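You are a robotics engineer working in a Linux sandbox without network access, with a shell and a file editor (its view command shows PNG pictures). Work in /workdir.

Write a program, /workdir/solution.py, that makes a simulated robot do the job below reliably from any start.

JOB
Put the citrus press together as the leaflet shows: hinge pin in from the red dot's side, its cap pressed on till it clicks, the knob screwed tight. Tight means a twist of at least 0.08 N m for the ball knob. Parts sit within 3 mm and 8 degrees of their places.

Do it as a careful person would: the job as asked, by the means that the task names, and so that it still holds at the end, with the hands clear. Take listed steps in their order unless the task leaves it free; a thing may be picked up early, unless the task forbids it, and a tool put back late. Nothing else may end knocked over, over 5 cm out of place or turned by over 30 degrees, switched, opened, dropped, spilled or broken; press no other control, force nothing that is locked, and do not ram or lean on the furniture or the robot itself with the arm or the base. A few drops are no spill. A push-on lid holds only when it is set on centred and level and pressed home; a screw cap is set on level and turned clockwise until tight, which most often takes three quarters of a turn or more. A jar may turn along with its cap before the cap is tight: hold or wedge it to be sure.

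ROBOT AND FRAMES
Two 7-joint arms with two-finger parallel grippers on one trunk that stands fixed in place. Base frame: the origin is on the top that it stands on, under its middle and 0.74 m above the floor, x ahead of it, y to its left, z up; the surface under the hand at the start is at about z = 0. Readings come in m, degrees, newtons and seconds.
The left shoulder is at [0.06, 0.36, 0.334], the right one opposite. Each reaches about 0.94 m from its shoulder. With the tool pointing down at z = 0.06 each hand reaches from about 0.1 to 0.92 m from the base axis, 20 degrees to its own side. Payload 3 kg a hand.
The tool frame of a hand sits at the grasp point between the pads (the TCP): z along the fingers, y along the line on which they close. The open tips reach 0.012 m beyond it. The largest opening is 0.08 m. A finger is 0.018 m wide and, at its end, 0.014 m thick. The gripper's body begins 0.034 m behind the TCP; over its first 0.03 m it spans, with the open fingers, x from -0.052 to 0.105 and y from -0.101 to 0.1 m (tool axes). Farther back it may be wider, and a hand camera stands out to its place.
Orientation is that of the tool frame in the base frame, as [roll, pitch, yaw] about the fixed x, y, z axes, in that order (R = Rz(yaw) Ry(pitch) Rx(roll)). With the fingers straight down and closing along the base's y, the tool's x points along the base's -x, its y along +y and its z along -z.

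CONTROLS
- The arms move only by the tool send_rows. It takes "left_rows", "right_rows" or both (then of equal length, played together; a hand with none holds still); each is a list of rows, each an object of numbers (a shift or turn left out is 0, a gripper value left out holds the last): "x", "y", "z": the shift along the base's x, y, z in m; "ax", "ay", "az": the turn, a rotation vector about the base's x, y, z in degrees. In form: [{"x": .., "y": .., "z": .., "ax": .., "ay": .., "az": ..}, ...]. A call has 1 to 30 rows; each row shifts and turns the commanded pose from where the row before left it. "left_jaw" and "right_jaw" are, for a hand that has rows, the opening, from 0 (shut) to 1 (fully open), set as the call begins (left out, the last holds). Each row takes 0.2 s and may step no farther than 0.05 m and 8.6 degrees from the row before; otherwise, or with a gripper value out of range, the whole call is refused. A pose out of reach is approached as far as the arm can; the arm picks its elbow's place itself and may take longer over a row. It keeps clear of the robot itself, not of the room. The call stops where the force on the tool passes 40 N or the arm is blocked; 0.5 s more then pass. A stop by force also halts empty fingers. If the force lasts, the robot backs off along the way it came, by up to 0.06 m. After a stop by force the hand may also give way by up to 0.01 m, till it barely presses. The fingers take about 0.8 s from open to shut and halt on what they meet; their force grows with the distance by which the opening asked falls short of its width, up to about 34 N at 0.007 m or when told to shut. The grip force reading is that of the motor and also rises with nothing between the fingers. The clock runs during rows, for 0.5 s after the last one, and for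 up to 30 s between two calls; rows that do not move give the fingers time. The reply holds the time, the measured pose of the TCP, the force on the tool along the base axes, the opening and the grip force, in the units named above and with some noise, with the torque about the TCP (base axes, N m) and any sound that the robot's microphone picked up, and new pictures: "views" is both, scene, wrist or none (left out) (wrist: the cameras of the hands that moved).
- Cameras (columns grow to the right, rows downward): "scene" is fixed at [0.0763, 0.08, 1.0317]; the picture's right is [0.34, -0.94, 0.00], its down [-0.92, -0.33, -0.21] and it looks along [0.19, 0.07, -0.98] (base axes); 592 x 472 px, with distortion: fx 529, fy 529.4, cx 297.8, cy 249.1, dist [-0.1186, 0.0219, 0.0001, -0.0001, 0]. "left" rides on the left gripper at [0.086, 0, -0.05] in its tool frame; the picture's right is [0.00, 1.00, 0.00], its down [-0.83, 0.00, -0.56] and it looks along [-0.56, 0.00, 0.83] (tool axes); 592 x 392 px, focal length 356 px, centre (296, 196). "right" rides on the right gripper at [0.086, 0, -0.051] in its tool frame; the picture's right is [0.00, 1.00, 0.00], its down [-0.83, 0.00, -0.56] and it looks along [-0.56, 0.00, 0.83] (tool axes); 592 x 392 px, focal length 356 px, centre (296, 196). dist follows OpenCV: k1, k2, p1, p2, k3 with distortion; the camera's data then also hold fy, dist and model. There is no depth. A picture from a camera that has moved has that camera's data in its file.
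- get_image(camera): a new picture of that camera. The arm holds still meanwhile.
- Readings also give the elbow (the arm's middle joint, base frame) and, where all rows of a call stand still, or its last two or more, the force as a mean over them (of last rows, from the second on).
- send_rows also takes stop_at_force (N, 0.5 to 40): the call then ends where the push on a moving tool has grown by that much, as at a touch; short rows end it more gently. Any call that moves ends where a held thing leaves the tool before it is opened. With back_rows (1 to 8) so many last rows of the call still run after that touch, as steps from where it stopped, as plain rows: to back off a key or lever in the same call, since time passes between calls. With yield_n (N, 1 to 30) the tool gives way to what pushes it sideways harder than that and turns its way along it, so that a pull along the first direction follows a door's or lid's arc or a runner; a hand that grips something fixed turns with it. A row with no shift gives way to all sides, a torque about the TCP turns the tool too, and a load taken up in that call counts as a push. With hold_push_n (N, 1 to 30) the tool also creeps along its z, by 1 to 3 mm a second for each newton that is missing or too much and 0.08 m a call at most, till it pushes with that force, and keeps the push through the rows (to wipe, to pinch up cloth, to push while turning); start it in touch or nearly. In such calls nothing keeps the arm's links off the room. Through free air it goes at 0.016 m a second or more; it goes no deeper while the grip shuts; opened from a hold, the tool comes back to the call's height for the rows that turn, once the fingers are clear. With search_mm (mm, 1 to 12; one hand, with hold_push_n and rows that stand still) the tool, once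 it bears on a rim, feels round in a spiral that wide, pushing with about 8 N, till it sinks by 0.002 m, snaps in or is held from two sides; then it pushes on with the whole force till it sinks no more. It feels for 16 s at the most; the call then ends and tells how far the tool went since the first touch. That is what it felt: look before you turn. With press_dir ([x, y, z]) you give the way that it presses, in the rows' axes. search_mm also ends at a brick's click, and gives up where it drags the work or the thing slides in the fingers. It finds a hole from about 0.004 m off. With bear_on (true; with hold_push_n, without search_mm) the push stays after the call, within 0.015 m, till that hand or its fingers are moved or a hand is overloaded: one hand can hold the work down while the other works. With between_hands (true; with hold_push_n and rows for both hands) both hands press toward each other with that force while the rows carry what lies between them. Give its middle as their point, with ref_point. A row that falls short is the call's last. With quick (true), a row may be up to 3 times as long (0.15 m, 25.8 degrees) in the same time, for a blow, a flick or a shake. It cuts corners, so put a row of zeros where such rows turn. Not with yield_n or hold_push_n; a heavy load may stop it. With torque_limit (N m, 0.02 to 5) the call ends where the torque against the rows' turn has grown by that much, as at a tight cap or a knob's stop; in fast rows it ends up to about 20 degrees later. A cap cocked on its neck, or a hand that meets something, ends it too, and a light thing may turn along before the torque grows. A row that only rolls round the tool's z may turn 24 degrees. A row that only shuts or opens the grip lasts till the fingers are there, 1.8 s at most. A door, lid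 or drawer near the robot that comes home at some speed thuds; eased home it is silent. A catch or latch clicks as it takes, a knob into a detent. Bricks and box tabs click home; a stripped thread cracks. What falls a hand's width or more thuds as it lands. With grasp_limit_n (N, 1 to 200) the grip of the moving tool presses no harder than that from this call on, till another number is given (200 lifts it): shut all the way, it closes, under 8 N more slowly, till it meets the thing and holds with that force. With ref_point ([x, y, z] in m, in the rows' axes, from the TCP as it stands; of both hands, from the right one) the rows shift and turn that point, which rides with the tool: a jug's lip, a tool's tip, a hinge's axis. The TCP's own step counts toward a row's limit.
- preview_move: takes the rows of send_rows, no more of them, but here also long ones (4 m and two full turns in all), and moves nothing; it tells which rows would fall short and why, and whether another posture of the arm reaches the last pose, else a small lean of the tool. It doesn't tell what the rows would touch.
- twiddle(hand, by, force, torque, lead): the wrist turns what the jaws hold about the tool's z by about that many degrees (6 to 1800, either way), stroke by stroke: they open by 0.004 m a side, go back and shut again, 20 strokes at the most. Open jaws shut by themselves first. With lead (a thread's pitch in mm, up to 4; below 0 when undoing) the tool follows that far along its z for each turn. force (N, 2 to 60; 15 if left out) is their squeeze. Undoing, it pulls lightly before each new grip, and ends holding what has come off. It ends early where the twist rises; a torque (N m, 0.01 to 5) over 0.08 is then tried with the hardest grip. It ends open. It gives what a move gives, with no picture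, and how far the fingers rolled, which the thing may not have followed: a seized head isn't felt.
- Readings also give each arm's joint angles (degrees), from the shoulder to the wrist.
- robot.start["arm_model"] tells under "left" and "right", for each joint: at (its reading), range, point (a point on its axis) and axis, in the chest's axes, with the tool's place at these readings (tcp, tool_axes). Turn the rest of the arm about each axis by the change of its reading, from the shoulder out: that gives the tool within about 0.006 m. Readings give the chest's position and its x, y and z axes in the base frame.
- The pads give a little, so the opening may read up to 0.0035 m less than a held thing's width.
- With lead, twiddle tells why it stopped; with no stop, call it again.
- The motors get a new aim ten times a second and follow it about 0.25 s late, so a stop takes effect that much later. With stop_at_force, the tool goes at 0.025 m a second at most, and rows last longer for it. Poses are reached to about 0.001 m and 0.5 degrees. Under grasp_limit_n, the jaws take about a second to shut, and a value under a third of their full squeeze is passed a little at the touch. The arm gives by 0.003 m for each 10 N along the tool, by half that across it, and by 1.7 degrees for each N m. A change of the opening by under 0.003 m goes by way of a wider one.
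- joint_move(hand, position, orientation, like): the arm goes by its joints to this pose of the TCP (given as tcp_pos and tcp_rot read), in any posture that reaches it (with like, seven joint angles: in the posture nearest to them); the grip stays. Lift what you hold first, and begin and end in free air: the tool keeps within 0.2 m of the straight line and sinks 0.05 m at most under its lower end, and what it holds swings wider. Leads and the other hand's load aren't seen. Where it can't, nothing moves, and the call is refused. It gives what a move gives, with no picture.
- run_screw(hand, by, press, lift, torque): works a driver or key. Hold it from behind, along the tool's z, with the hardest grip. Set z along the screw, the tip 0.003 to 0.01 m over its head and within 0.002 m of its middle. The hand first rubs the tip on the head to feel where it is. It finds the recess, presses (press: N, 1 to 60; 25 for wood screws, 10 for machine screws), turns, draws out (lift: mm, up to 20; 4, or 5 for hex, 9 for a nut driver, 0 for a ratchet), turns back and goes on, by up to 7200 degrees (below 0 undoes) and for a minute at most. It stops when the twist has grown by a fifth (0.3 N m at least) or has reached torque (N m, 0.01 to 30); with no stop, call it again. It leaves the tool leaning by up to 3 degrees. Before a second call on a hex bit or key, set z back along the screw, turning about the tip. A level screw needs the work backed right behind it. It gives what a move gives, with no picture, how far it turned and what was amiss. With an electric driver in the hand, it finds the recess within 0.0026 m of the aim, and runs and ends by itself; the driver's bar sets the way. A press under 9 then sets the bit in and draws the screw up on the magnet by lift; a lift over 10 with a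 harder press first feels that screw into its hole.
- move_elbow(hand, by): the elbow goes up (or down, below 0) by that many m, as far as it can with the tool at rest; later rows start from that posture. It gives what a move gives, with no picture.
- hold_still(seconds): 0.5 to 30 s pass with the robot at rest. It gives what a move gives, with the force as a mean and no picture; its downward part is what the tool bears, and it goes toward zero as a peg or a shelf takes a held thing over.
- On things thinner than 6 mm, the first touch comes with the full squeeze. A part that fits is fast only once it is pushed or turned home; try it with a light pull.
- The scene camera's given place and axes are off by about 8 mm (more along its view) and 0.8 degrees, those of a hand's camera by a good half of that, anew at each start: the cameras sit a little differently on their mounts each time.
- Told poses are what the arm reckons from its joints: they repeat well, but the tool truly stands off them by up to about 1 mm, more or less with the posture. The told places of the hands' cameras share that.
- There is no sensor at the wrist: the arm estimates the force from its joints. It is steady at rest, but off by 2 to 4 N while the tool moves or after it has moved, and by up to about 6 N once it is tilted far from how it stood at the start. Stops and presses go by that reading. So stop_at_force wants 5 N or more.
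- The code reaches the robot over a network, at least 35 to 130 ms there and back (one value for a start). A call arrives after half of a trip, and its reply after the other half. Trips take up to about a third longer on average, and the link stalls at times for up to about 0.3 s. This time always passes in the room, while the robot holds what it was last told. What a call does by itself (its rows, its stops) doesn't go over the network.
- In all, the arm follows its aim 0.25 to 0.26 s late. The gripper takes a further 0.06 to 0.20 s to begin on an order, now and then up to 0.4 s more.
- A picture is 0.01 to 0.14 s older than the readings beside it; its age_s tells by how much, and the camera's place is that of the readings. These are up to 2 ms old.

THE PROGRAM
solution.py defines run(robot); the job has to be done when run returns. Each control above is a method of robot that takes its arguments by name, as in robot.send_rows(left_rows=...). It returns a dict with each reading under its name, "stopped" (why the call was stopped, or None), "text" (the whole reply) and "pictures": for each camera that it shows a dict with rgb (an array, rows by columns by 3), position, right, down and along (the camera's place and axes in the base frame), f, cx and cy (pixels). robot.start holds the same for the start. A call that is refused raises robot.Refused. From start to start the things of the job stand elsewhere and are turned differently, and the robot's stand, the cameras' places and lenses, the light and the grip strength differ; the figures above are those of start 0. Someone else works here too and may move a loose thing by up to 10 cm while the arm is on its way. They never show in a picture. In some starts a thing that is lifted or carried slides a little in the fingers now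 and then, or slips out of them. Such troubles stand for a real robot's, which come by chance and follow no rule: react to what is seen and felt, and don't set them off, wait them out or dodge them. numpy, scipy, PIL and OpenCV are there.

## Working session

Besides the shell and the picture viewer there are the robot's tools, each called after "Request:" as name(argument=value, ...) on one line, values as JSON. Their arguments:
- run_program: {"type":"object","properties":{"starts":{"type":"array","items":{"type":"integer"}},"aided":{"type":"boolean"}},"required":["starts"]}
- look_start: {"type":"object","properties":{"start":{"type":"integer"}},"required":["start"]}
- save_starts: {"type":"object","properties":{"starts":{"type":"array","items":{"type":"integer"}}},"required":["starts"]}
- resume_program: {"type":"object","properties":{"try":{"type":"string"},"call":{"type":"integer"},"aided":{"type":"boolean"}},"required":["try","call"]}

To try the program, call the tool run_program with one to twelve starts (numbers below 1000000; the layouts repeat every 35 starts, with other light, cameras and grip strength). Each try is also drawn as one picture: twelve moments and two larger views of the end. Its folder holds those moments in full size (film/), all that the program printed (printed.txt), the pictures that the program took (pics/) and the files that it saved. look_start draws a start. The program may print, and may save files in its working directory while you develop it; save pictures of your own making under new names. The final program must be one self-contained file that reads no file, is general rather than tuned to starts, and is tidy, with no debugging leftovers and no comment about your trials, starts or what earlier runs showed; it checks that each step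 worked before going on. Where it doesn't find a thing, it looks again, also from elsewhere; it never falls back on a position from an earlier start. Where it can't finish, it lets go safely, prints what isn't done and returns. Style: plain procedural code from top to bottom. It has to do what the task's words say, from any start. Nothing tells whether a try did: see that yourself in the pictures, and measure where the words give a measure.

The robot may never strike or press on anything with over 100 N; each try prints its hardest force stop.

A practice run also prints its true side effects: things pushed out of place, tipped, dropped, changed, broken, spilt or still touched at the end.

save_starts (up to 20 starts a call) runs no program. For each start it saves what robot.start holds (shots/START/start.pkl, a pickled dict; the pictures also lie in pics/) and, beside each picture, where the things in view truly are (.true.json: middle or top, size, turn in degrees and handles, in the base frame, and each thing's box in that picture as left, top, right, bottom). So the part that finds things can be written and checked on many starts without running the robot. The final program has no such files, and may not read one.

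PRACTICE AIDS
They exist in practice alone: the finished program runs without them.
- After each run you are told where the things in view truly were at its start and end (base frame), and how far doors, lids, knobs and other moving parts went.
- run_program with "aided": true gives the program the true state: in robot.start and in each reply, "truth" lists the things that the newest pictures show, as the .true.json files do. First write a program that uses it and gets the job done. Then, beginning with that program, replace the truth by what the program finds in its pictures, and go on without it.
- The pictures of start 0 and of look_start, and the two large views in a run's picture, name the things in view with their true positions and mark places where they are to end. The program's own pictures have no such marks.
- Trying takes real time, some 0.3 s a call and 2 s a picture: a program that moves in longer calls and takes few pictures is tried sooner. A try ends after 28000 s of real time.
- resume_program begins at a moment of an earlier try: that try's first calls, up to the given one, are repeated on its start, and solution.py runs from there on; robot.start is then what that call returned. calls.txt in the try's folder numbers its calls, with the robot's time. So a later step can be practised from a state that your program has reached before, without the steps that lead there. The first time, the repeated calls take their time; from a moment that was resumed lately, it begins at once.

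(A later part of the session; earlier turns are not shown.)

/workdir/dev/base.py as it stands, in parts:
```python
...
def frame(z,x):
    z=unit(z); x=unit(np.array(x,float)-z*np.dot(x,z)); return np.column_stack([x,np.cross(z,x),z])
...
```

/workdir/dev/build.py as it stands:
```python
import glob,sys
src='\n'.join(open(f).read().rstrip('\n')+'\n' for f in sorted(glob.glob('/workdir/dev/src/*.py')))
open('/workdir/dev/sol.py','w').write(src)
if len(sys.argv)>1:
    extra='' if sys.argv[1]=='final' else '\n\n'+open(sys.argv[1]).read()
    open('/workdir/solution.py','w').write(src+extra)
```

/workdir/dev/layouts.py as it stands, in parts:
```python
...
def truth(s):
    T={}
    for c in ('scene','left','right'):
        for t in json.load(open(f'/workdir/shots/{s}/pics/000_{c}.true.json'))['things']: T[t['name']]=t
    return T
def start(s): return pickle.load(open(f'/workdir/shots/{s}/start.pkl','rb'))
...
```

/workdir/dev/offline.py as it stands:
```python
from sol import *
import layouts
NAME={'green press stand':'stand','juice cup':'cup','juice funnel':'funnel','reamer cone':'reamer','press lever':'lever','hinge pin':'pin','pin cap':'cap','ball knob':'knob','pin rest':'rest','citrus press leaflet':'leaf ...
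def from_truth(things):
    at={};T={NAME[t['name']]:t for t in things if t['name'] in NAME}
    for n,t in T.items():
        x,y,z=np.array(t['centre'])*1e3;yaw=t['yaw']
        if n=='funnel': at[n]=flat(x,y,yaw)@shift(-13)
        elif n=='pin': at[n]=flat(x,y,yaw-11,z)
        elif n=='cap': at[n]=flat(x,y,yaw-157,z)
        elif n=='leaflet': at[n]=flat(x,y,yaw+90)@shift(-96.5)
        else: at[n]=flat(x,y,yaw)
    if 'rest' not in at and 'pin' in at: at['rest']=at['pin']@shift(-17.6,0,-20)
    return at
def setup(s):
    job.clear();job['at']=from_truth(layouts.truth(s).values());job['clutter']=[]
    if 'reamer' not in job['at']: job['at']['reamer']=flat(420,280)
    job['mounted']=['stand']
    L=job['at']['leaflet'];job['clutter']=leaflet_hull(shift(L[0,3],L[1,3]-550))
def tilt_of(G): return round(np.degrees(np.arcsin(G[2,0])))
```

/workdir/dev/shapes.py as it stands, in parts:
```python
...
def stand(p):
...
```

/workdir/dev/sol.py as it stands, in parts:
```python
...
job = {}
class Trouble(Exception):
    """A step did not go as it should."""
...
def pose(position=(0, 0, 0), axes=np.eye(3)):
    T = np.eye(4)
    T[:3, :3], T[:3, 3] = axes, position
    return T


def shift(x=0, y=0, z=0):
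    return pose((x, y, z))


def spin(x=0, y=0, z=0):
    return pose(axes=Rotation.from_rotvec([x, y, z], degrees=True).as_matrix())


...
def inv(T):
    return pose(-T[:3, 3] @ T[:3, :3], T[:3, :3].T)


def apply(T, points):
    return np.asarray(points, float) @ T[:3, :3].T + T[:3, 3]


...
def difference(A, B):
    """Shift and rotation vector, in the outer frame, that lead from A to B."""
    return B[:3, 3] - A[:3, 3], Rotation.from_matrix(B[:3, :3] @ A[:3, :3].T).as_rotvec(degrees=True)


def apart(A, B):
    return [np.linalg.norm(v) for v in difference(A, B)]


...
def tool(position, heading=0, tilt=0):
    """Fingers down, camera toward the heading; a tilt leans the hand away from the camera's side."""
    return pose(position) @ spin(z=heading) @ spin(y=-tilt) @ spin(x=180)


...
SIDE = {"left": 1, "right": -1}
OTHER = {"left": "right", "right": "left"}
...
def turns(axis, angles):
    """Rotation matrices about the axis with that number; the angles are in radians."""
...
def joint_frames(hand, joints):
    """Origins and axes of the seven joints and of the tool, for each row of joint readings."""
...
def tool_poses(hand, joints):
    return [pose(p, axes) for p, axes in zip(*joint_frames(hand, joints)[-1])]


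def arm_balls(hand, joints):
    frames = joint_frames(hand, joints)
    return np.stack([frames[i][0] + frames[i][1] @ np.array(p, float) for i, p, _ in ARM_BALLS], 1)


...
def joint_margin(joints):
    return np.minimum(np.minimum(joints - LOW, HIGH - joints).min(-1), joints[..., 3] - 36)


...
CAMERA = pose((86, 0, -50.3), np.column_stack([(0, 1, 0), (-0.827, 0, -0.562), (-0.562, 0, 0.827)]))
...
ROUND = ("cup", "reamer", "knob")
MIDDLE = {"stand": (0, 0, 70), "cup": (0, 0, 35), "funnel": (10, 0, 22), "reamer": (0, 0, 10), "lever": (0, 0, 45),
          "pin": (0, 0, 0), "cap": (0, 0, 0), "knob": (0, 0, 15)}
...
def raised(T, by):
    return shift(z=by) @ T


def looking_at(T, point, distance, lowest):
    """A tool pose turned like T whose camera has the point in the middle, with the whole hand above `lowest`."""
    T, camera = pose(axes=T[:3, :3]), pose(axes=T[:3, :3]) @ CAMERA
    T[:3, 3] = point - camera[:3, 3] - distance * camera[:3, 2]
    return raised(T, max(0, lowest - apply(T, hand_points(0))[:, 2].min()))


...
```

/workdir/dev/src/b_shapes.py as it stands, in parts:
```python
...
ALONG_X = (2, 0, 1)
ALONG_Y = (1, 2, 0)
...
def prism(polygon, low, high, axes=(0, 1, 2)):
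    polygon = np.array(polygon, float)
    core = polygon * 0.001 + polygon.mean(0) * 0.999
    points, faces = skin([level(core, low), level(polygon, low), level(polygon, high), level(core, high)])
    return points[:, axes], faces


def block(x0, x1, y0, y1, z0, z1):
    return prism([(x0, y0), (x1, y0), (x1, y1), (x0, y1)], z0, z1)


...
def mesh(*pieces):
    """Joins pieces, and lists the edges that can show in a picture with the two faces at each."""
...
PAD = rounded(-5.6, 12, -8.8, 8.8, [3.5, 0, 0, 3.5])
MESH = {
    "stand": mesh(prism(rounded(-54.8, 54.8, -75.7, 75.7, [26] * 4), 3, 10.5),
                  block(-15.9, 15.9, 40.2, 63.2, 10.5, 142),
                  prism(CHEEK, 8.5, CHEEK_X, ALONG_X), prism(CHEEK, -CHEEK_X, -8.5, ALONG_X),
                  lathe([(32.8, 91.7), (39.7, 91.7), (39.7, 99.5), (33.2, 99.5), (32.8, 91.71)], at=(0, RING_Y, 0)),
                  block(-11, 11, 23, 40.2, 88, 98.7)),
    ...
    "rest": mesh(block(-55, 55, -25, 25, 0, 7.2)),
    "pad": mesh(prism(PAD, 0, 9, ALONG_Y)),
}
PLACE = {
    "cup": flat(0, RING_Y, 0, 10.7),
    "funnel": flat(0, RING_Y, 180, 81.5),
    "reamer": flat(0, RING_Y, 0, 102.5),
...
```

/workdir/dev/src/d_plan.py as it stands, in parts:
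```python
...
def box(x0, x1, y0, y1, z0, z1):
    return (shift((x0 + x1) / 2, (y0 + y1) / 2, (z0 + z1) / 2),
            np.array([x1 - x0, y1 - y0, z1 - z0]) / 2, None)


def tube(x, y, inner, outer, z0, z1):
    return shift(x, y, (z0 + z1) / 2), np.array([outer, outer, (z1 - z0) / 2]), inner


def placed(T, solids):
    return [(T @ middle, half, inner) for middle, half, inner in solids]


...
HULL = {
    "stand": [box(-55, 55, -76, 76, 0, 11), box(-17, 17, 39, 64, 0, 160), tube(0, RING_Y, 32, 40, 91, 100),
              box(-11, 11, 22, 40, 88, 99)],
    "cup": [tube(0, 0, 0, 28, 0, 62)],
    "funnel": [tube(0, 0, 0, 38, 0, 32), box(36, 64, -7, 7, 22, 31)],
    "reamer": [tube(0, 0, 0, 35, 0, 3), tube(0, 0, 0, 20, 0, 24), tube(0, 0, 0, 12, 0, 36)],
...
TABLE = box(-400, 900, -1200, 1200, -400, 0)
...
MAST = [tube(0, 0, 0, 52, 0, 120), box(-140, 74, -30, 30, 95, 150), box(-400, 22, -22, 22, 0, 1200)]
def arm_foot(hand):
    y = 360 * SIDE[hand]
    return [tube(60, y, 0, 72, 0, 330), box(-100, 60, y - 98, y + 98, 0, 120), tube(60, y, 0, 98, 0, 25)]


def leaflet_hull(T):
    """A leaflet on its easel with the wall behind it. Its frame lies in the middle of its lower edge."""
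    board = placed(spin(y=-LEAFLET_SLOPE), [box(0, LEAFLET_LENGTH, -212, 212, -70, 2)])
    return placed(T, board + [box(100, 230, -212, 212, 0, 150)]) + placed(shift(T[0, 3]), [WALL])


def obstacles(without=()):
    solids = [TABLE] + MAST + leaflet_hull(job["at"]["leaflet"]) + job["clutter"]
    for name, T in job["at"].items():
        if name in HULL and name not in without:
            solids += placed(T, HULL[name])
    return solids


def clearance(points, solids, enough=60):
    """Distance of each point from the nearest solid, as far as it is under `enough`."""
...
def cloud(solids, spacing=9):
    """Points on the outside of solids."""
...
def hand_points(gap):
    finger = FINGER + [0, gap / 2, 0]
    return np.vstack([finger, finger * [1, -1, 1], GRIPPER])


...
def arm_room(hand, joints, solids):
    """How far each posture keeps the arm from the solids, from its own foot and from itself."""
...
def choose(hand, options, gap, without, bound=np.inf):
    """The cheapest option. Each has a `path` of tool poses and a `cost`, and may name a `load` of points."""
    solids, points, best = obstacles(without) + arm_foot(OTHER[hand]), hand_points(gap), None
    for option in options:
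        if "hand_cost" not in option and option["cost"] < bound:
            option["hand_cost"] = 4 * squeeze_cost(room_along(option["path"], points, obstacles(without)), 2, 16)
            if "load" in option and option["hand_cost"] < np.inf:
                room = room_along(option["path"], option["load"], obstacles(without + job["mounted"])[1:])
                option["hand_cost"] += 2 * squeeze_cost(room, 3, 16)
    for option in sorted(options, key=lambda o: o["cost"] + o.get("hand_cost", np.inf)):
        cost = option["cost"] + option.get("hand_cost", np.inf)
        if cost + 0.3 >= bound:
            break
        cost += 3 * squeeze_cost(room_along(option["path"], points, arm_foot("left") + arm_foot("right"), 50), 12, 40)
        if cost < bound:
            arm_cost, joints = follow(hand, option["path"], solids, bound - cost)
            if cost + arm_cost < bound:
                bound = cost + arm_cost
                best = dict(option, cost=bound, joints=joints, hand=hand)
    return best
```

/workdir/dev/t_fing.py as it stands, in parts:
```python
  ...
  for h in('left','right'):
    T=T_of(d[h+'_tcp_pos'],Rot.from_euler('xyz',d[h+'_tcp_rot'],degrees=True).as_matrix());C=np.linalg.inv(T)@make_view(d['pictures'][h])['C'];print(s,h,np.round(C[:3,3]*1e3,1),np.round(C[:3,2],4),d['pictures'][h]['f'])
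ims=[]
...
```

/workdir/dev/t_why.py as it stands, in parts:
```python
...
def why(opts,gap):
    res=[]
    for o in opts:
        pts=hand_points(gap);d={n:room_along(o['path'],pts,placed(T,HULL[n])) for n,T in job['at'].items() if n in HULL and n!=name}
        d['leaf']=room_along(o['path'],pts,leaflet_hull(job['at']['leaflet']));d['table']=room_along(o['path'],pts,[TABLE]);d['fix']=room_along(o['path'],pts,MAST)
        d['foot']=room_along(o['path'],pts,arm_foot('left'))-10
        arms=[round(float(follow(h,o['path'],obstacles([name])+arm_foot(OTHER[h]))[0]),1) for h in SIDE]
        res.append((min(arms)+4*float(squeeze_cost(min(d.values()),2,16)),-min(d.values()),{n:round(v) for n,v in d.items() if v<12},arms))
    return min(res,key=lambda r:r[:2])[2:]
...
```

View /workdir/dev/m1.png

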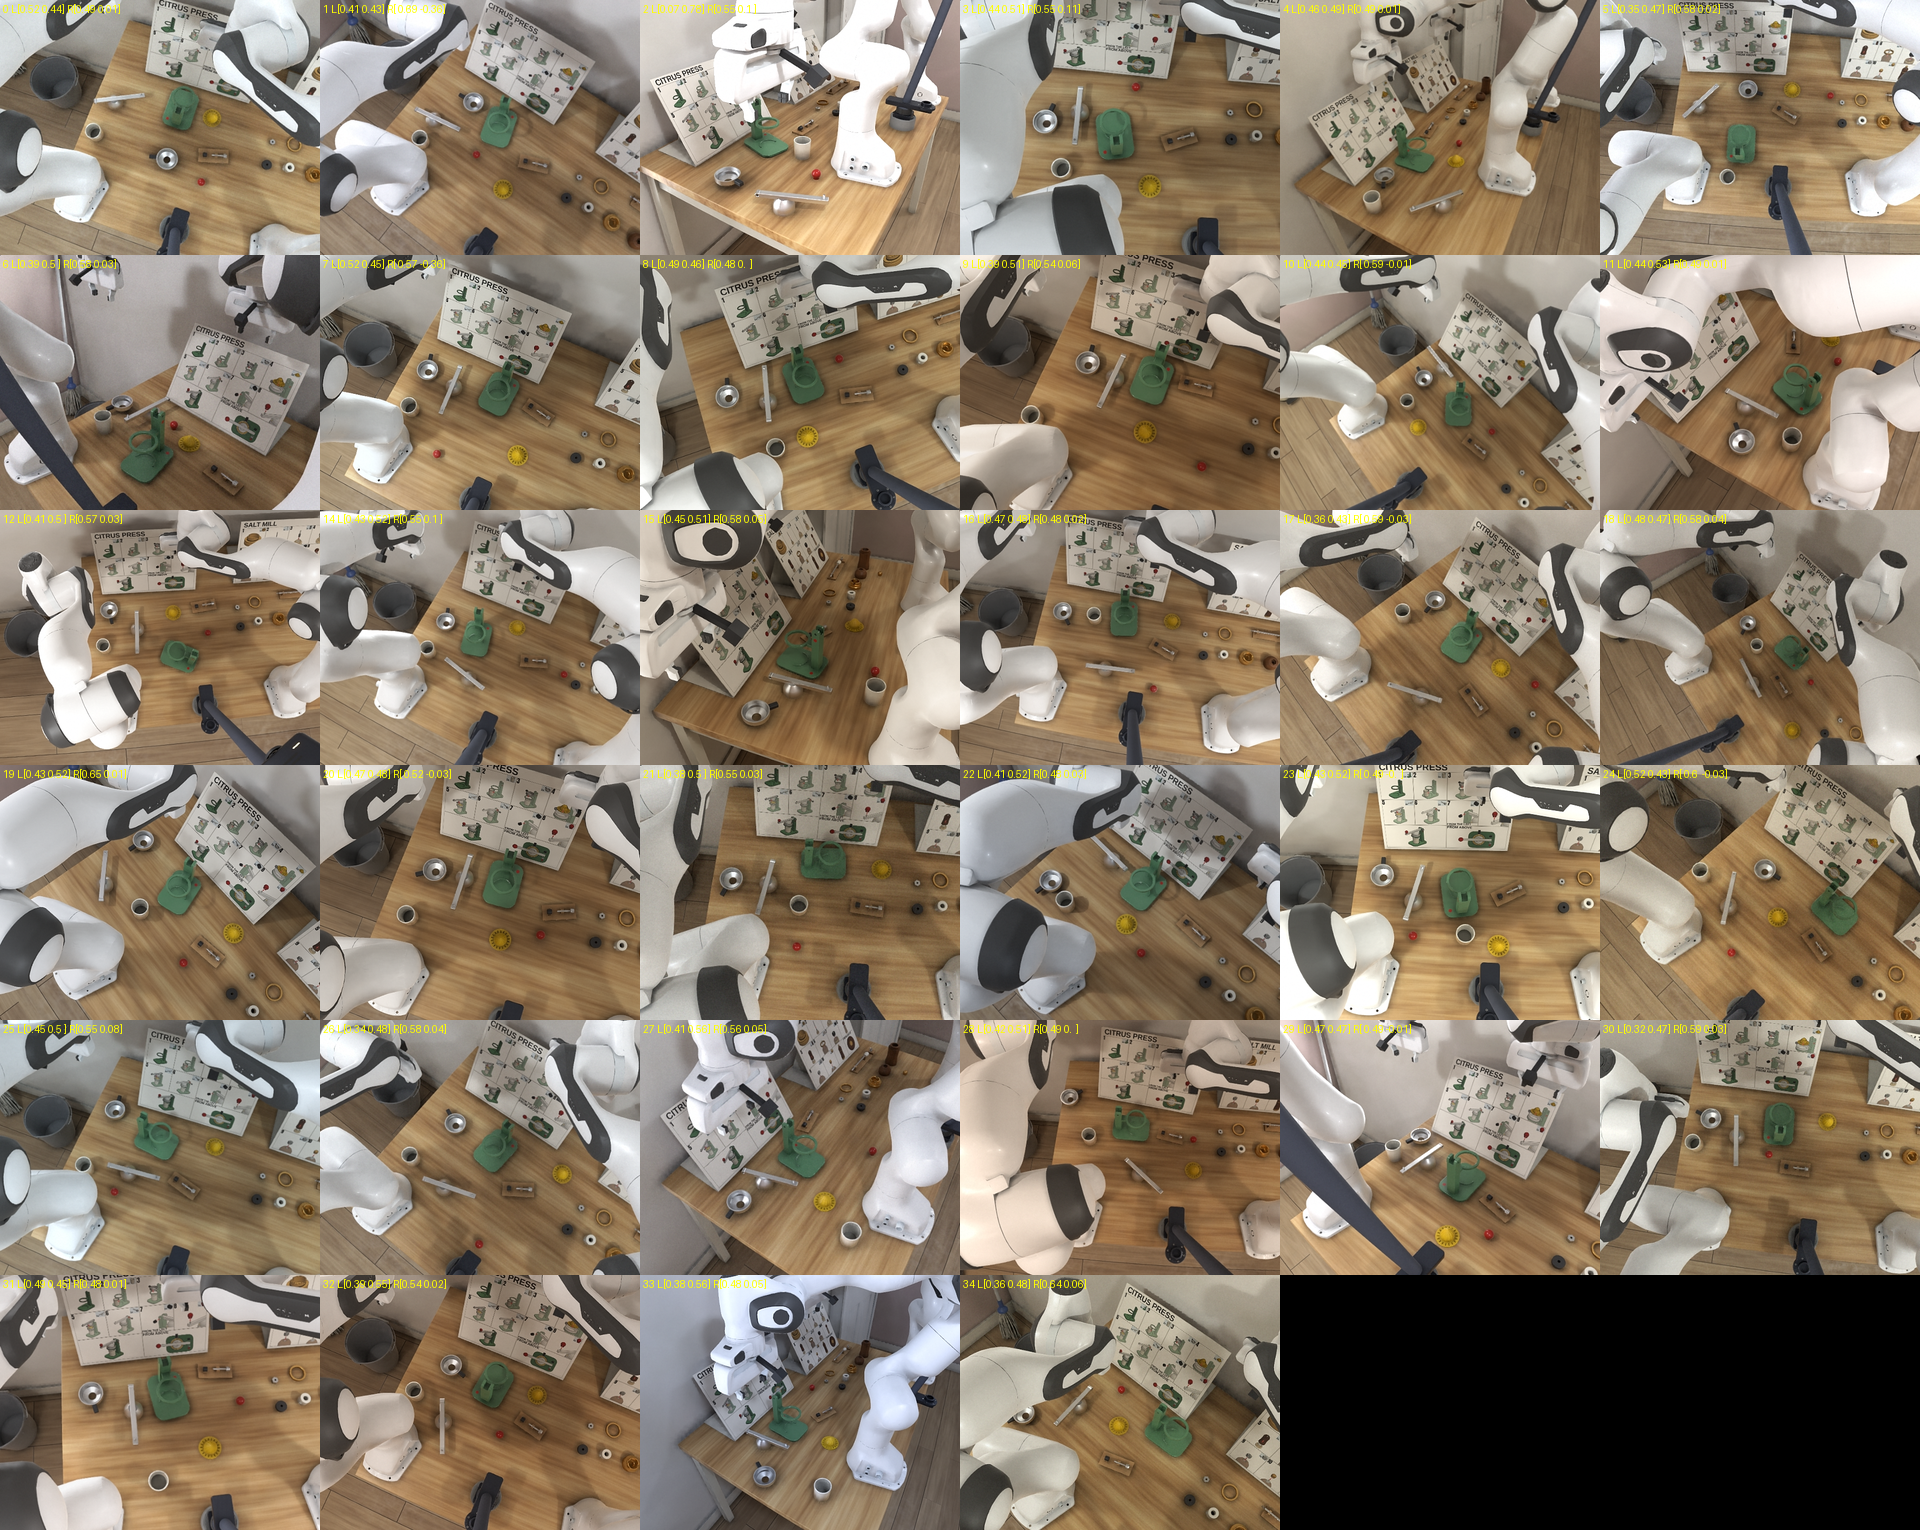

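```bash
cd /workdir/dev && python3 - <<'E'
s=open('src/d_plan.py').read()
s=s.replace('tube(60, y, 0, 72, 0, 330)','tube(60, y, 0, 68, 0, 330)').replace('arm_foot("right"), 50), 12, 40)','arm_foot("right"), 50), 6, 40)')
s+='''

def arm_hull(hand, joints):
    balls = [tube(*p[:2], 0, r, p[2] - r, p[2] + r) for p, r in zip(arm_balls(hand, joints)[0], BALL_RADII)]
    return balls + placed(tool_poses(hand, joints)[0], [box(-55, 110, -102, 102, -165, 12)])


def route(hand, start, goal, points, solids):
    """Postures that lead from one to another with the arm, and the points that ride on the tool, in free air."""
    def room(joints):
        origin, axes = joint_frames(hand, joints)[-1]
        riding = origin[:, None] + points @ axes.transpose(0, 2, 1)
        own = np.linalg.norm(riding[:, ::3, None] - arm_balls(hand, joints)[:, None, :5], axis=3) - BALL_RADII[:5]
        return np.min([clearance(riding, solids + arm_foot(hand), 40).min(1), own.min((1, 2)),
                       arm_room(hand, joints, solids) + 15], 0)

    ends = np.array([start, goal])
    room_at_ends = room(ends)

    def free(a, b):
        steps = np.linspace(a, b, int(abs((b - a) * [1, 1, 1, 1, 0.6, 0.6, 0.3]).max() / 2.5) + 2)
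        need = np.minimum(35, (room_at_ends - 4 + 0.5 * abs(steps[:, None] - ends).max(2)).min(1))
        return all((room(steps[i::4]) >= need[i::4]).all() for i in (2, 0, 1, 3) if len(steps) > i)

    if free(start, goal):
        return [goal]
    chance, ways = np.random.default_rng(0), ([[start]], [[goal]])
    for attempt in range(500):
        side = attempt % 2
        way = ways[side][chance.integers(len(ways[side])) if attempt > 40 else 0]
        spread = min(5 + attempt / 2, 40)
        step = chance.normal(0, spread, 7) - [0, 12 + spread / 2, 0, 0, 0, 0, 0]
        via = way[-1] + step + chance.uniform(0, 0.3) * (ends[1 - side] - way[-1])
        if joint_margin(via) < 6 or not free(way[-1], via):
            continue
        ways[side].append(way + [via])
        for other in sorted(ways[1 - side], key=lambda w: abs(w[-1] - via).sum())[:3]:
            if free(via, other[-1]):
                whole = way + [via] + other[::-1]
                return (whole[::-1] if side else whole)[1:]
    raise Trouble("no free way for the %s arm" % hand)
'''
open('src/d_plan.py','w').write(s)
s=open('src/b_shapes.py').read()
s=s.replace('''    "pad": mesh(prism(PAD, 0, 9, ALONG_Y)),
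''','''    "pad": mesh(prism(PAD, 0, 9, ALONG_Y)),
    "finger": mesh(block(-10, 10, -0.5, 15.5, -6.5, 12.5),
                   prism([(-0.5, -6.5), (9, -24), (28, -24), (15.5, -2)], -10.5, 10.5, ALONG_X),
                   block(-11.5, 11.5, 9, 28, -40, -24)),
''')
open('src/b_shapes.py','w').write(s)
E
cat > src/f_move.py <<'E'

# ---------------------------------------------------------------- moving

PARK = {"left": tool((200, 650, 430), 230), "right": tool((300, -600, 430), 130)}
STILL = np.zeros((1, 6))


def call(control, **arguments):
    try:
        job["read"] = getattr(job["robot"], control)(**arguments)
    except job["robot"].Refused as refusal:
        raise Trouble("%s was refused: %s" % (control, refusal))
    return job["read"]


def reading(hand, name):
    return np.array(job["read"][hand + "_" + name], float)


def tcp(hand):
    axes = Rotation.from_euler("xyz", reading(hand, "tcp_rot"), degrees=True).as_matrix()
    return pose(1000 * reading(hand, "tcp_pos"), axes)


def gap(hand):
    return 1000 * reading(hand, "finger_gap")


def rows_along(poses, step=25):
    """Rows through the poses, rounded so that the rounding does not add up."""
    marks = [np.zeros(6)]
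    for A, B in zip(poses, poses[1:]):
        leg, (length, angle) = np.concatenate(difference(A, B)), apart(A, B)
        count = int(max(length / step, angle / 7)) + 1
        marks += [marks[-1] + leg * (i + 1) / count for i in range(count)]
    return np.diff(np.round(marks, 1), axis=0)


def send(hand, rows, **options):
    """Plays rows and tells whether they ran to their end."""
    rows = [dict(zip(("x", "y", "z", "ax", "ay", "az"), (row / [1000, 1000, 1000, 1, 1, 1]).tolist())) for row in rows]
    for first in range(0, len(rows), 30):
        if call("send_rows", **{hand + "_rows": rows[first:first + 30]}, **options)["stopped"]:
            return False
    return True


def move(hand, *poses, step=25):
    if not send(hand, rows_along([tcp(hand), *poses], step)):
        raise Trouble("the %s hand was stopped: %s" % (hand, job["read"]["stopped"]))
    if apart(tcp(hand), poses[-1])[0] > 6:
        raise Trouble("the %s hand fell short" % hand)


def feel(hand, *poses, force=5, step=4):
    """Moves slowly till something pushes back, and tells whether it got there."""
    return send(hand, rows_along([tcp(hand), *poses], step), stop_at_force=force)


def settle(hand, T, away, within=0.25):
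    """Brings the tool exactly to a pose. The joints stick on short ways, so each try comes anew from `away`."""
    hop = np.concatenate([away, np.zeros(3)])
    for _ in range(6):
        step, turn = difference(tcp(hand), T)
        if np.linalg.norm(np.cross(step, away)) < within * np.linalg.norm(away) and apart(tcp(hand), T)[0] < 0.8 \
                and np.linalg.norm(turn) < 0.4:
            return
        send(hand, np.round([hop + np.concatenate([step, turn]), np.zeros(6), -hop, np.zeros(6)], 1))


def jaws(hand, opening, force=200):
    send(hand, np.repeat(STILL, 2, 0), grasp_limit_n=force, **{hand + "_jaw": float(np.clip(opening / 80, 0, 1))})


def swing(hand, T, posture):
    """Takes the arm by its joints to a tool pose in a given posture."""
    points = hand_points(gap(hand))[::2]
    if job["held"]:
        points = np.vstack([points, apply(job["in_hand"], cloud(HULL[job["held"]], 12))])
    other = OTHER[hand]
    solids = obstacles([job["held"]]) + arm_foot(other) + arm_hull(other, reading(other, "joint angles"))
    last = reading(hand, "joint angles")
    for via in route(hand, last, posture, points, solids):
        hops = int(abs((via - last) / [50, 35, 50, 40, 70, 60, 150]).max()) + 1
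        for joints in np.linspace(last, via, hops + 1)[1:]:
            goal = T if np.allclose(joints, posture) else tool_poses(hand, joints)[0]
            orientation = Rotation.from_matrix(goal[:3, :3]).as_euler("xyz", degrees=True)
            call("joint_move", hand=hand, position=(goal[:3, 3] / 1000).tolist(), orientation=orientation.tolist(),
                 like=joints.tolist())
            if job["read"]["stopped"]:
                raise Trouble("the %s arm was stopped: %s" % (hand, job["read"]["stopped"]))
        last = via


def visit(hand, poses):
    """Takes the hand to whichever of the poses suits the arm best."""
    options = [dict(cost=cost, path=[T]) for T, cost in poses]
    best = choose(hand, options, 80, [job["held"]])
    if best:
        swing(hand, best["path"][0], best["joints"])
    return best is not None


def park(hand):
    if apart(tcp(hand), PARK[hand])[0] > 20:
        visit(hand, [(PARK[hand], 0)])


def set_out(hand, way):
    park(OTHER[hand])
    swing(hand, way["path"][0], way["joints"])
E
cat > src/g_fit.py <<'E'

# ---------------------------------------------------------------- fitting the shapes to pictures
# A thing in a view is a mesh with a chain: poses and names of unknown nudges that lead from the camera to it.

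def nudge(x):
    return shift(*x[:3]) @ spin(*x[3:])


def resolve(chain, state):
    T, frames = np.eye(4), {}
    for link in chain:
        if isinstance(link, str):
            frames[link] = T
            link = nudge(state[link]) if link in state else np.eye(4)
        T = T @ link
    return T, frames


def new_view(hand, reply):
    picture = reply["pictures"][hand]
    rgb = np.asarray(picture["rgb"], np.float32)
    soft = cv2.GaussianBlur(rgb, (0, 0), 0.7)
    red, green, blue = cv2.split(soft)
    return dict(hand=hand, tool=tcp(hand), gap=gap(hand), rgb=rgb, f=picture["f"], size=np.array(rgb.shape[1::-1]),
                centre=np.array([picture["cx"], picture["cy"]]) - 0.5,
                layers=cv2.merge([soft.mean(2), 1.5 * (red - green), 1.2 * (green - blue)]))


def look(hand):
    send(hand, np.repeat(STILL, 2, 0), views="wrist")
    return new_view(hand, job["read"])


def project(view, points):
    return points[..., :2] / np.maximum(points[..., 2:], 1) * view["f"] + view["centre"]


def sample(image, pixels):
    x, y = pixels.astype(np.float32).reshape(len(pixels), -1, 2).transpose(2, 0, 1)
    values = cv2.remap(image, x, y, cv2.INTER_LINEAR, borderMode=cv2.BORDER_REPLICATE)
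    return values.reshape(pixels.shape[:-1] + image.shape[2:])


def facing(shape, T):
    return ((inv(T)[:3, 3] - shape["points"][shape["faces"][:, 0]]) * shape["normals"]).sum(1) > 0


def hidden(view, points, scene):
    pixels, covered = project(view, points), np.zeros(len(points), bool)
    for shape, T in scene:
        corners = apply(T, shape["points"])
        spots = project(view, corners)
        near = np.flatnonzero((pixels > spots.min(0)).all(1) & (pixels < spots.max(0)).all(1) & ~covered)
        if not len(near):
            continue
        faces = shape["faces"][facing(shape, T)]
        M = np.concatenate([spots[faces], np.ones((len(faces), 3, 1))], 2)
        good = (corners[faces, 2] > 8).all(1) & (abs(np.linalg.det(M)) > 0.05)
        faces, M = faces[good], np.linalg.inv(M[good])
        shares = [np.column_stack([pixels[near], np.ones(len(near))]) @ M[:, :, k].T for k in range(3)]
        i, j = np.nonzero((shares[0] > 0) & (shares[1] > 0) & (shares[2] > 0))
        depth = 1 / sum(shares[k][i, j] / corners[faces[j, k], 2] for k in range(3))
        covered[near[i[depth < points[near[i], 2] - 0.8]]] = True
    return covered


def outline(view, shape, T, others=(), step=3.5):
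    """Points, in the camera's frame, on the edges of a shape that show, and the edges' normals in the picture."""
    a, b = facing(shape, T)[shape["sides"].T]
    ends = apply(T, shape["points"])[shape["edges"][(a != b) | (a & shape["crease"])]]
    ends = ends[(ends[:, :, 2] > 20).all(1)]
    run = project(view, ends[:, 1]) - project(view, ends[:, 0])
    length = np.linalg.norm(run, axis=1) + 1e-9
    marks = np.arange(step / 2, length.sum(), step)
    edge = np.searchsorted(np.cumsum(length), marks)
    share = ((np.cumsum(length)[edge] - marks) / length[edge])[:, None]
    points = ends[edge, 0] * share + ends[edge, 1] * (1 - share)
    pixels = project(view, points)
    keep = np.flatnonzero((pixels > 4).all(1) & (pixels < view["size"] - 5).all(1))
    keep = keep[~hidden(view, points[keep], [(shape, T), *others])]
    return points[keep], (run[edge, ::-1] * [1, -1] / length[edge, None])[keep]


def find_edges(view, pixels, normals, width):
    """How far along its normal the nearest clear edge lies from each pixel, and how clear that edge is."""
    offsets = np.arange(-np.ceil(2.5 * width) - 1.5, np.ceil(2.5 * width) + 1.6, 0.5)
    lines = pixels[:, None] + offsets[:, None] * normals[:, None]
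    along = (normals[:, ::-1] * [1, -1])[:, None]
    profile = np.mean([sample(view["layers"], lines + k * along) for k in (-2, -1, 0, 1, 2)], 0)
    slope = np.linalg.norm(profile[:, 3:] - profile[:, :-3], axis=2) / 1.5 / (profile[:, :, :1].mean(1) + 25)
    offsets, inner = offsets[1:-4] + 0.75, slope[:, 1:-1]
    score = (inner >= slope[:, :-2]) * (inner > slope[:, 2:]) * inner / (inner + 0.08)
    best = (score * np.exp(-0.5 * (offsets / width) ** 2)).argmax(1)
    a, b, c = [slope[np.arange(len(best)), best + k] for k in range(3)]
    found = offsets[best] + 0.25 * np.clip((a - c) / np.minimum(a - 2 * b + c, -1e-9), -1, 1)
    return found, score.any(1) * b ** 2 / (b ** 2 + 0.05 ** 2)


def scene_of(view, state):
    """The shapes of a view in the camera's frame, with the frames of their nudges."""
    return [(MESH[name], *resolve(chain, state)) for name, chain in view["things"]]


def edges_of(view, state, name):
    """For each thing of that name in the view: its outline, and the frames of its nudges."""
    scene = scene_of(view, state)
    for i, (shape, T, frames) in enumerate(scene):
        if view["things"][i][0] == name:
            others = [other[:2] for k, other in enumerate(scene) if k != i
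                      and {name, view["things"][k][0]} != {"pad", "finger"} and view["things"][k][0] != "pad"]
            points, normals = outline(view, shape, T, others)
            if len(points) > 4:
                yield points, normals, frames


def fit(views, names, spread, widths=(4, 3, 2, 1.5, 1, 1), state=None):
    """Finds the nudges that lay the named things' outlines on the pictures' edges.

    `spread` tells how large each nudge is likely to be. Gives the nudges and the share of each outline that was seen.
    """
    keys = list(spread)
    state = {key: np.array((state or {}).get(key, np.zeros(6)), float) for key in keys}
    stiffness = 1 / np.maximum(np.concatenate([spread[key] for key in keys]), 1e-3) ** 2
    for width in widths:
        slopes, misses, weights, owners = [np.zeros((0, 6 * len(keys)))], [[]], [[]], []
        for view in views:
            for name in names:
                for points, normals, frames in edges_of(view, state, name):
                    miss, weight = find_edges(view, project(view, points), normals, width)
                    pull = np.column_stack([normals, -(normals * points[:, :2]).sum(1) / points[:, 2]])
                    pull *= view["f"] / points[:, 2:]
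                    slope = np.zeros((len(points), len(keys), 6))
                    for key, F in frames.items():
                        if key in spread:
                            twist = np.radians(np.cross(points - F[:3, 3] - F[:3, :3] @ state[key][:3], pull))
                            slope[:, keys.index(key)] = np.hstack([pull @ F[:3, :3], twist @ F[:3, :3]])
                    slopes.append(slope.reshape(len(points), -1))
                    misses.append(miss)
                    weights.append(weight)
                    owners += [name] * len(points)
        J, miss, weight = np.vstack(slopes), np.concatenate(misses), np.concatenate(weights)
        x, change = np.concatenate([state[key] for key in keys]), np.zeros(J.shape[1])
        for _ in range(4):
            trust = weight / (1 + ((miss - J @ change) / (0.7 * width)) ** 2) ** 2 / (2 * width) ** 2
            change = np.linalg.solve((J.T * trust) @ J + np.diag(stiffness), J.T @ (trust * miss) - stiffness * x)
        state = dict(zip(keys, (x + change).reshape(-1, 6)))
    seen = weight * (abs(miss - J @ change) < 1.2)
    return state, {name: seen[np.array(owners) == name].sum() / max(owners.count(name), 20) for name in names}


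def edge_maps(view):
    """How clear an edge there is near each pixel, for eight directions of its normal."""
    if "edge_maps" not in view:
        light = cv2.blur(view["layers"][:, :, 0], (7, 7)) + 25
        dx, dy = [cv2.Sobel(view["layers"], cv2.CV_32F, *order) / 8 for order in ((1, 0), (0, 1))]
        maps = []
        for angle in np.arange(8) * np.pi / 8:
            across, along = [np.linalg.norm(dx * float(np.cos(a)) + dy * float(np.sin(a)), axis=2) / light
                             for a in (angle, angle + np.pi / 2)]
            clear = np.maximum(across - along, 0) ** 2
            clear = cv2.dilate(clear / (clear + 0.05 ** 2), np.ones((2, 2), np.uint8), anchor=(0, 0))
            maps.append(cv2.GaussianBlur(clear, (0, 0), 0.8))
        view["edge_maps"] = np.pad(np.array(maps), ((0, 0), (1, 1), (1, 1)))
    return view["edge_maps"]


def edge_score(view, pixels, normals):
    direction = np.round(np.arctan2(normals[..., 1], normals[..., 0]) * 8 / np.pi).astype(int) % 8
    x, y = np.moveaxis(np.clip(pixels.astype(int) + 1, 0, view["size"] + 1), -1, 0)
    return edge_maps(view)[direction, y, x].mean(-1)


def sweep(view, name, key, reach, turns, step):
    """The nudge under which a thing's outline meets most edges, from a grid of shifts and a list of turns."""
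    axes = [np.arange(-(r // step), r // step + 1) * step for r in reach]
    shifts = np.stack(np.meshgrid(*axes), -1).reshape(-1, 3)
    best, top = np.zeros(6), -1
    for turn in turns:
        for points, normals, frames in edges_of(view, {key: np.array([0, 0, 0, *turn])}, name):
            every = len(points) // 250 + 1
            moved = points[::every] + (shifts @ frames[key][:3, :3].T)[:, None]
            score = edge_score(view, project(view, moved), normals[::every]) * min(1, len(points) / 30)
            score *= 1 - 0.1 * np.linalg.norm(shifts, axis=1) / max(reach)
            if score.max() > top:
                best, top = np.array([*shifts[score.argmax()], *turn]), score.max()
    return {key: best}
E
python3 - <<'E'
import re
s=open('/workdir/dev/src/b_shapes.py').read()
print(s[s.index('PAD ='):s.index('MESH = {')])
E
cat t_fing.py; python3 -c "
import layouts;d=layouts.start(0);print(d.keys());print(d['pictures']['left'].keys())"
```

```text
PAD = rounded(-5.6, 12, -8.8, 8.8, [3.5, 0, 0, 3.5])

from bundle import *
from layouts import *
CT=T_of([0.086,0,-0.0505],np.column_stack([[0,1,0],[-0.827,0,-0.562],[-0.562,0,0.827]]))
for s in (0,1,2,3,4,5):
  d=start(s)
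  for h in('left','right'):
    T=T_of(d[h+'_tcp_pos'],Rot.from_euler('xyz',d[h+'_tcp_rot'],degrees=True).as_matrix());C=np.linalg.inv(T)@make_view(d['pictures'][h])['C'];print(s,h,np.round(C[:3,3]*1e3,1),np.round(C[:3,2],4),d['pictures'][h]['f'])
ims=[]
for f,c in(('/workdir/runs/004_start0/pics/069_right.png',[.5,.58,-.46,-.19,.16,.02]),('/workdir/runs/005_start28/pics/037_right.png',[0.1,-3,-2.2,.4,.08,.24])):
    v=load(f);m=solid([block(-8.8,8.8,40,49.5,-5.5,12),block(-8.8,8.8,-49.5,-40,-5.5,12)])
    im=draw(v,CT@nudge(c),[(m,np.eye(4))],6,step=4)
    ims+=[Image.fromarray(im[290*6:,60*6:190*6]),Image.fromarray(im[290*6:,410*6:540*6])]
montage(ims,'m1.png',2,.8,range(4))
dict_keys(['stopped', 'text', 't', 'left_tcp_pos', 'left_tcp_rot', 'left_ft_force', 'left_ft_torque', 'left_finger_gap', 'left_finger_force', 'left_joint angles', 'left_elbow', 'right_tcp_pos', 'right_tcp_rot', 'right_ft_force', 'right_ft_torque', 'right_finger_gap', 'right_finger_force', 'right_joint angles', 'right_elbow', 'chest position', 'chest axes', 'pictures', 'arm_model'])
dict_keys(['position', 'right', 'down', 'along', 'f', 'cx', 'cy', 'age_s', 'rgb'])
```

```bash
cd /workdir/dev && python3 - <<'E'
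s=open('src/d_plan.py').read()
s=s.replace('[TABLE] + MAST + leaflet_hull(job["at"]["leaflet"]) + job["clutter"]','[TABLE] + MAST + job["clutter"]').replace('if name in HULL and name not in without','if name not in without')
open('src/d_plan.py','w').write(s)
s=open('offline.py').read()
s=s.replace("L=job['at']['leaflet'];job['clutter']=leaflet_hull(shift(L[0,3],L[1,3]-550))","L=job['at'].pop('leaflet');job['clutter']=leaflet_hull(L)+leaflet_hull(shift(L[0,3],L[1,3]-550))")
open('offline.py','w').write(s)
s=open('t_why.py').read()
s=s.replace("leaflet_hull(job['at']['leaflet'])","job['clutter']")
open('t_why.py','w').write(s)
E
cat > src/h_see.py <<'E'

# ---------------------------------------------------------------- measuring where things are

# How far a thing may lie from where it is thought to be: x, y, z and the turns about them, in its own frame.
ON_TABLE = {"stand": (5, 5, 0, 0, 0, 4), "cup": (5, 5, 0, 0, 0, 0), "funnel": (5, 5, 0, 0, 0, 8),
            "reamer": (5, 5, 0, 0, 0, 0), "lever": (5, 5, 0, 1, 1, 4), "pin": (5, 5, 0.3, 0, 0.5, 8),
            "cap": (5, 5, 0.3, 0, 0, 8), "knob": (5, 5, 0, 0, 0, 0), "rest": (5, 5, 0, 0, 0, 4)}
IN_FINGERS = (2, 0.3, 2, 0.7, 4, 1)
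ARM_ERROR = (0.7, 0.7, 0.7, 0.1, 0.1, 0.1)
CAMERA_ERROR = (3, 3, 3, 0.5, 0.5, 0.5)


def furnish(view, slack="slack"):
    """Puts the fingers and all known things into a view."""
    eye = ["lens", job["eye"][view["hand"]]]
    room, things = eye + [slack, inv(view["tool"])], []
    for side in (0, 180):
        things += [(name, eye + [spin(z=side) @ shift(y=view["gap"] / 2)]) for name in ("finger", "pad")]
    for name, T in job["at"].items():
        if name == job["held"]:
            things.append((name, eye + [name, job["in_hand"]]))
        elif name in job["mounted"][1:]:
            things.append((name, room + [job["at"]["stand"], "stand", inv(job["at"]["stand"]) @ T, name]))
        else:
            things.append((name, room + [T, name]))
    view["things"] = things
    return view


def adopt(view, state, names):
    """Takes over the fitted poses of the named things; what is mounted goes along with the stand."""
    for name, chain in view["things"]:
        if name in names or "stand" in names and name in job["mounted"]:
            T = inv(job["eye"][view["hand"]]) @ resolve(chain, state)[0]
            if name == job["held"]:
                job["in_hand"] = T
            job["at"][name] = view["tool"] @ T


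def about_z(angles):
    return [(0, 0, angle) for angle in angles]


def locate(view, name, reach=14):
    """Measures a thing that stands near its known place, and tells how well it showed."""
    names = job["mounted"] if name == "stand" else [name]
    furnish(view)
    turns = about_z([0] if name in ROUND else [-6, -3, 0, 3, 6])
    state = sweep(view, name, name, (reach, reach, 0), turns, 1.0)
    spread = {name: np.array(ON_TABLE[name]) * 3, "slack": ARM_ERROR}
    state, seen = fit([view], [name], spread, (3, 2, 1.5, 1, 1), state)
    if seen[name] > 0.3:
        adopt(view, state, [name])
    return seen[name]


def calibrate(hand):
    """Finds how the camera truly sits on the hand, from the pads and from several sides of the stand."""
    views, middle = [], apply(job["at"]["stand"], MIDDLE["stand"])
    park(OTHER[hand])
    jaws(hand, 80)
    for side in (90, 180, 270):
        poses = [(looking_at(tool((0, 0, 0), side + turn, tilt), middle, 250, 195), abs(turn) / 30 + abs(tilt - 15) / 30)
                 for turn in (-40, -20, 0, 20, 40) for tilt in (-15, 0, 15, 30, 45)]
        if visit(hand, poses):
            views.append(look(hand))
    state, spread = {}, {"lens": CAMERA_ERROR, "stand": ON_TABLE["stand"]}
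    for i, view in enumerate(views):
        furnish(view, "slack %d" % i)
        spread["slack %d" % i] = ARM_ERROR
    state, seen = fit(views, ["stand", "pad"], spread, (9, 7, 5, 4, 3, 2, 1.5, 1, 1))
    if seen["stand"] < 0.3:
        raise Trouble("the stand is not where it was")
    job["eye"][hand] = nudge(state["lens"]) @ job["eye"][hand]
    job["at"]["stand"] = job["at"]["stand"] @ nudge(state["stand"])
    job["calibrated"].append(hand)
E
cat > src/i_find.py <<'E'

# ---------------------------------------------------------------- finding things on the table

def look_down(hand, x, y, height):
    poses = [(looking_at(tool((0, 0, 0), heading, 34), (x, y, 0), height, 0), abs(heading - 180) / 20)
             for heading in range(90, 271, 15)]
    return [look(hand)] if visit(hand, poses) else []


def overview():
    park("right")
    views = look_down("left", 310, 200, 500) + look_down("left", 310, 520, 500)
    park("left")
    return views + look_down("right", 310, -120, 500)
E
cat > src/z_run.py <<'E'

def begin(robot):
    job.clear()
    job.update(robot=robot, read=robot.start, at={}, held=None, in_hand=None, mounted=["stand"], calibrated=[],
               eye={hand: inv(CAMERA) for hand in SIDE}, clutter=[box(100, 800, -900, 900, 0, 280)])
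    for hand in SIDE:
        move(hand, raised(tcp(hand), max(0, 360 - tcp(hand)[2, 3])))
E
cat > devtools.py <<'E'
"""Helpers for practice runs: truth, logs."""
import sys,pickle,numpy as np,os,time
sys.path.insert(0,'/workdir/dev')
import layouts
def which_layout(robot):
    T={t['name']:t for t in robot.start['truth']};best=None
    for s in layouts.STARTS:
        L=layouts.truth(s);d=[np.linalg.norm(np.array(L[n]['centre'])-T[n]['centre']) for n in T if n in L]
        if d and(best is None or np.median(d)<best[0]): best=(np.median(d),s)
    return best
def slim(view): return {k:(v.astype(np.uint8) if k=='rgb' else v) for k,v in view.items() if k not in('layers','edge_maps')}
E
cat > w_survey.py <<'E'
import sys; sys.path.insert(0,'/workdir/dev')
import devtools,offline,pickle
def run(robot):
    begin(robot)
    views=overview()
    d,s=devtools.which_layout(robot);print('layout',s,d)
    offline.setup(s);job['at']=offline.job['at'];job['clutter']=offline.job['clutter']
    pickle.dump(dict(layout=s,views=[devtools.slim(v) for v in views]),open('survey.pkl','wb'))
    global fit
    old=fit;log=[]
    def fit(views,names,spread,widths,state=None):
        r=old(views,names,spread,widths,state);print({k:np.round(v,2).tolist() for k,v in r[0].items() if k in('lens','stand')},r[1]);log.append(([devtools.slim(v) for v in views],names,spread,widths,state,r));return r
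    for hand in('right','left'): calibrate(hand)
    pickle.dump(log,open('fits.pkl','wb'))
E
python3 build.py w_survey.py
```

```text
(no output)
```

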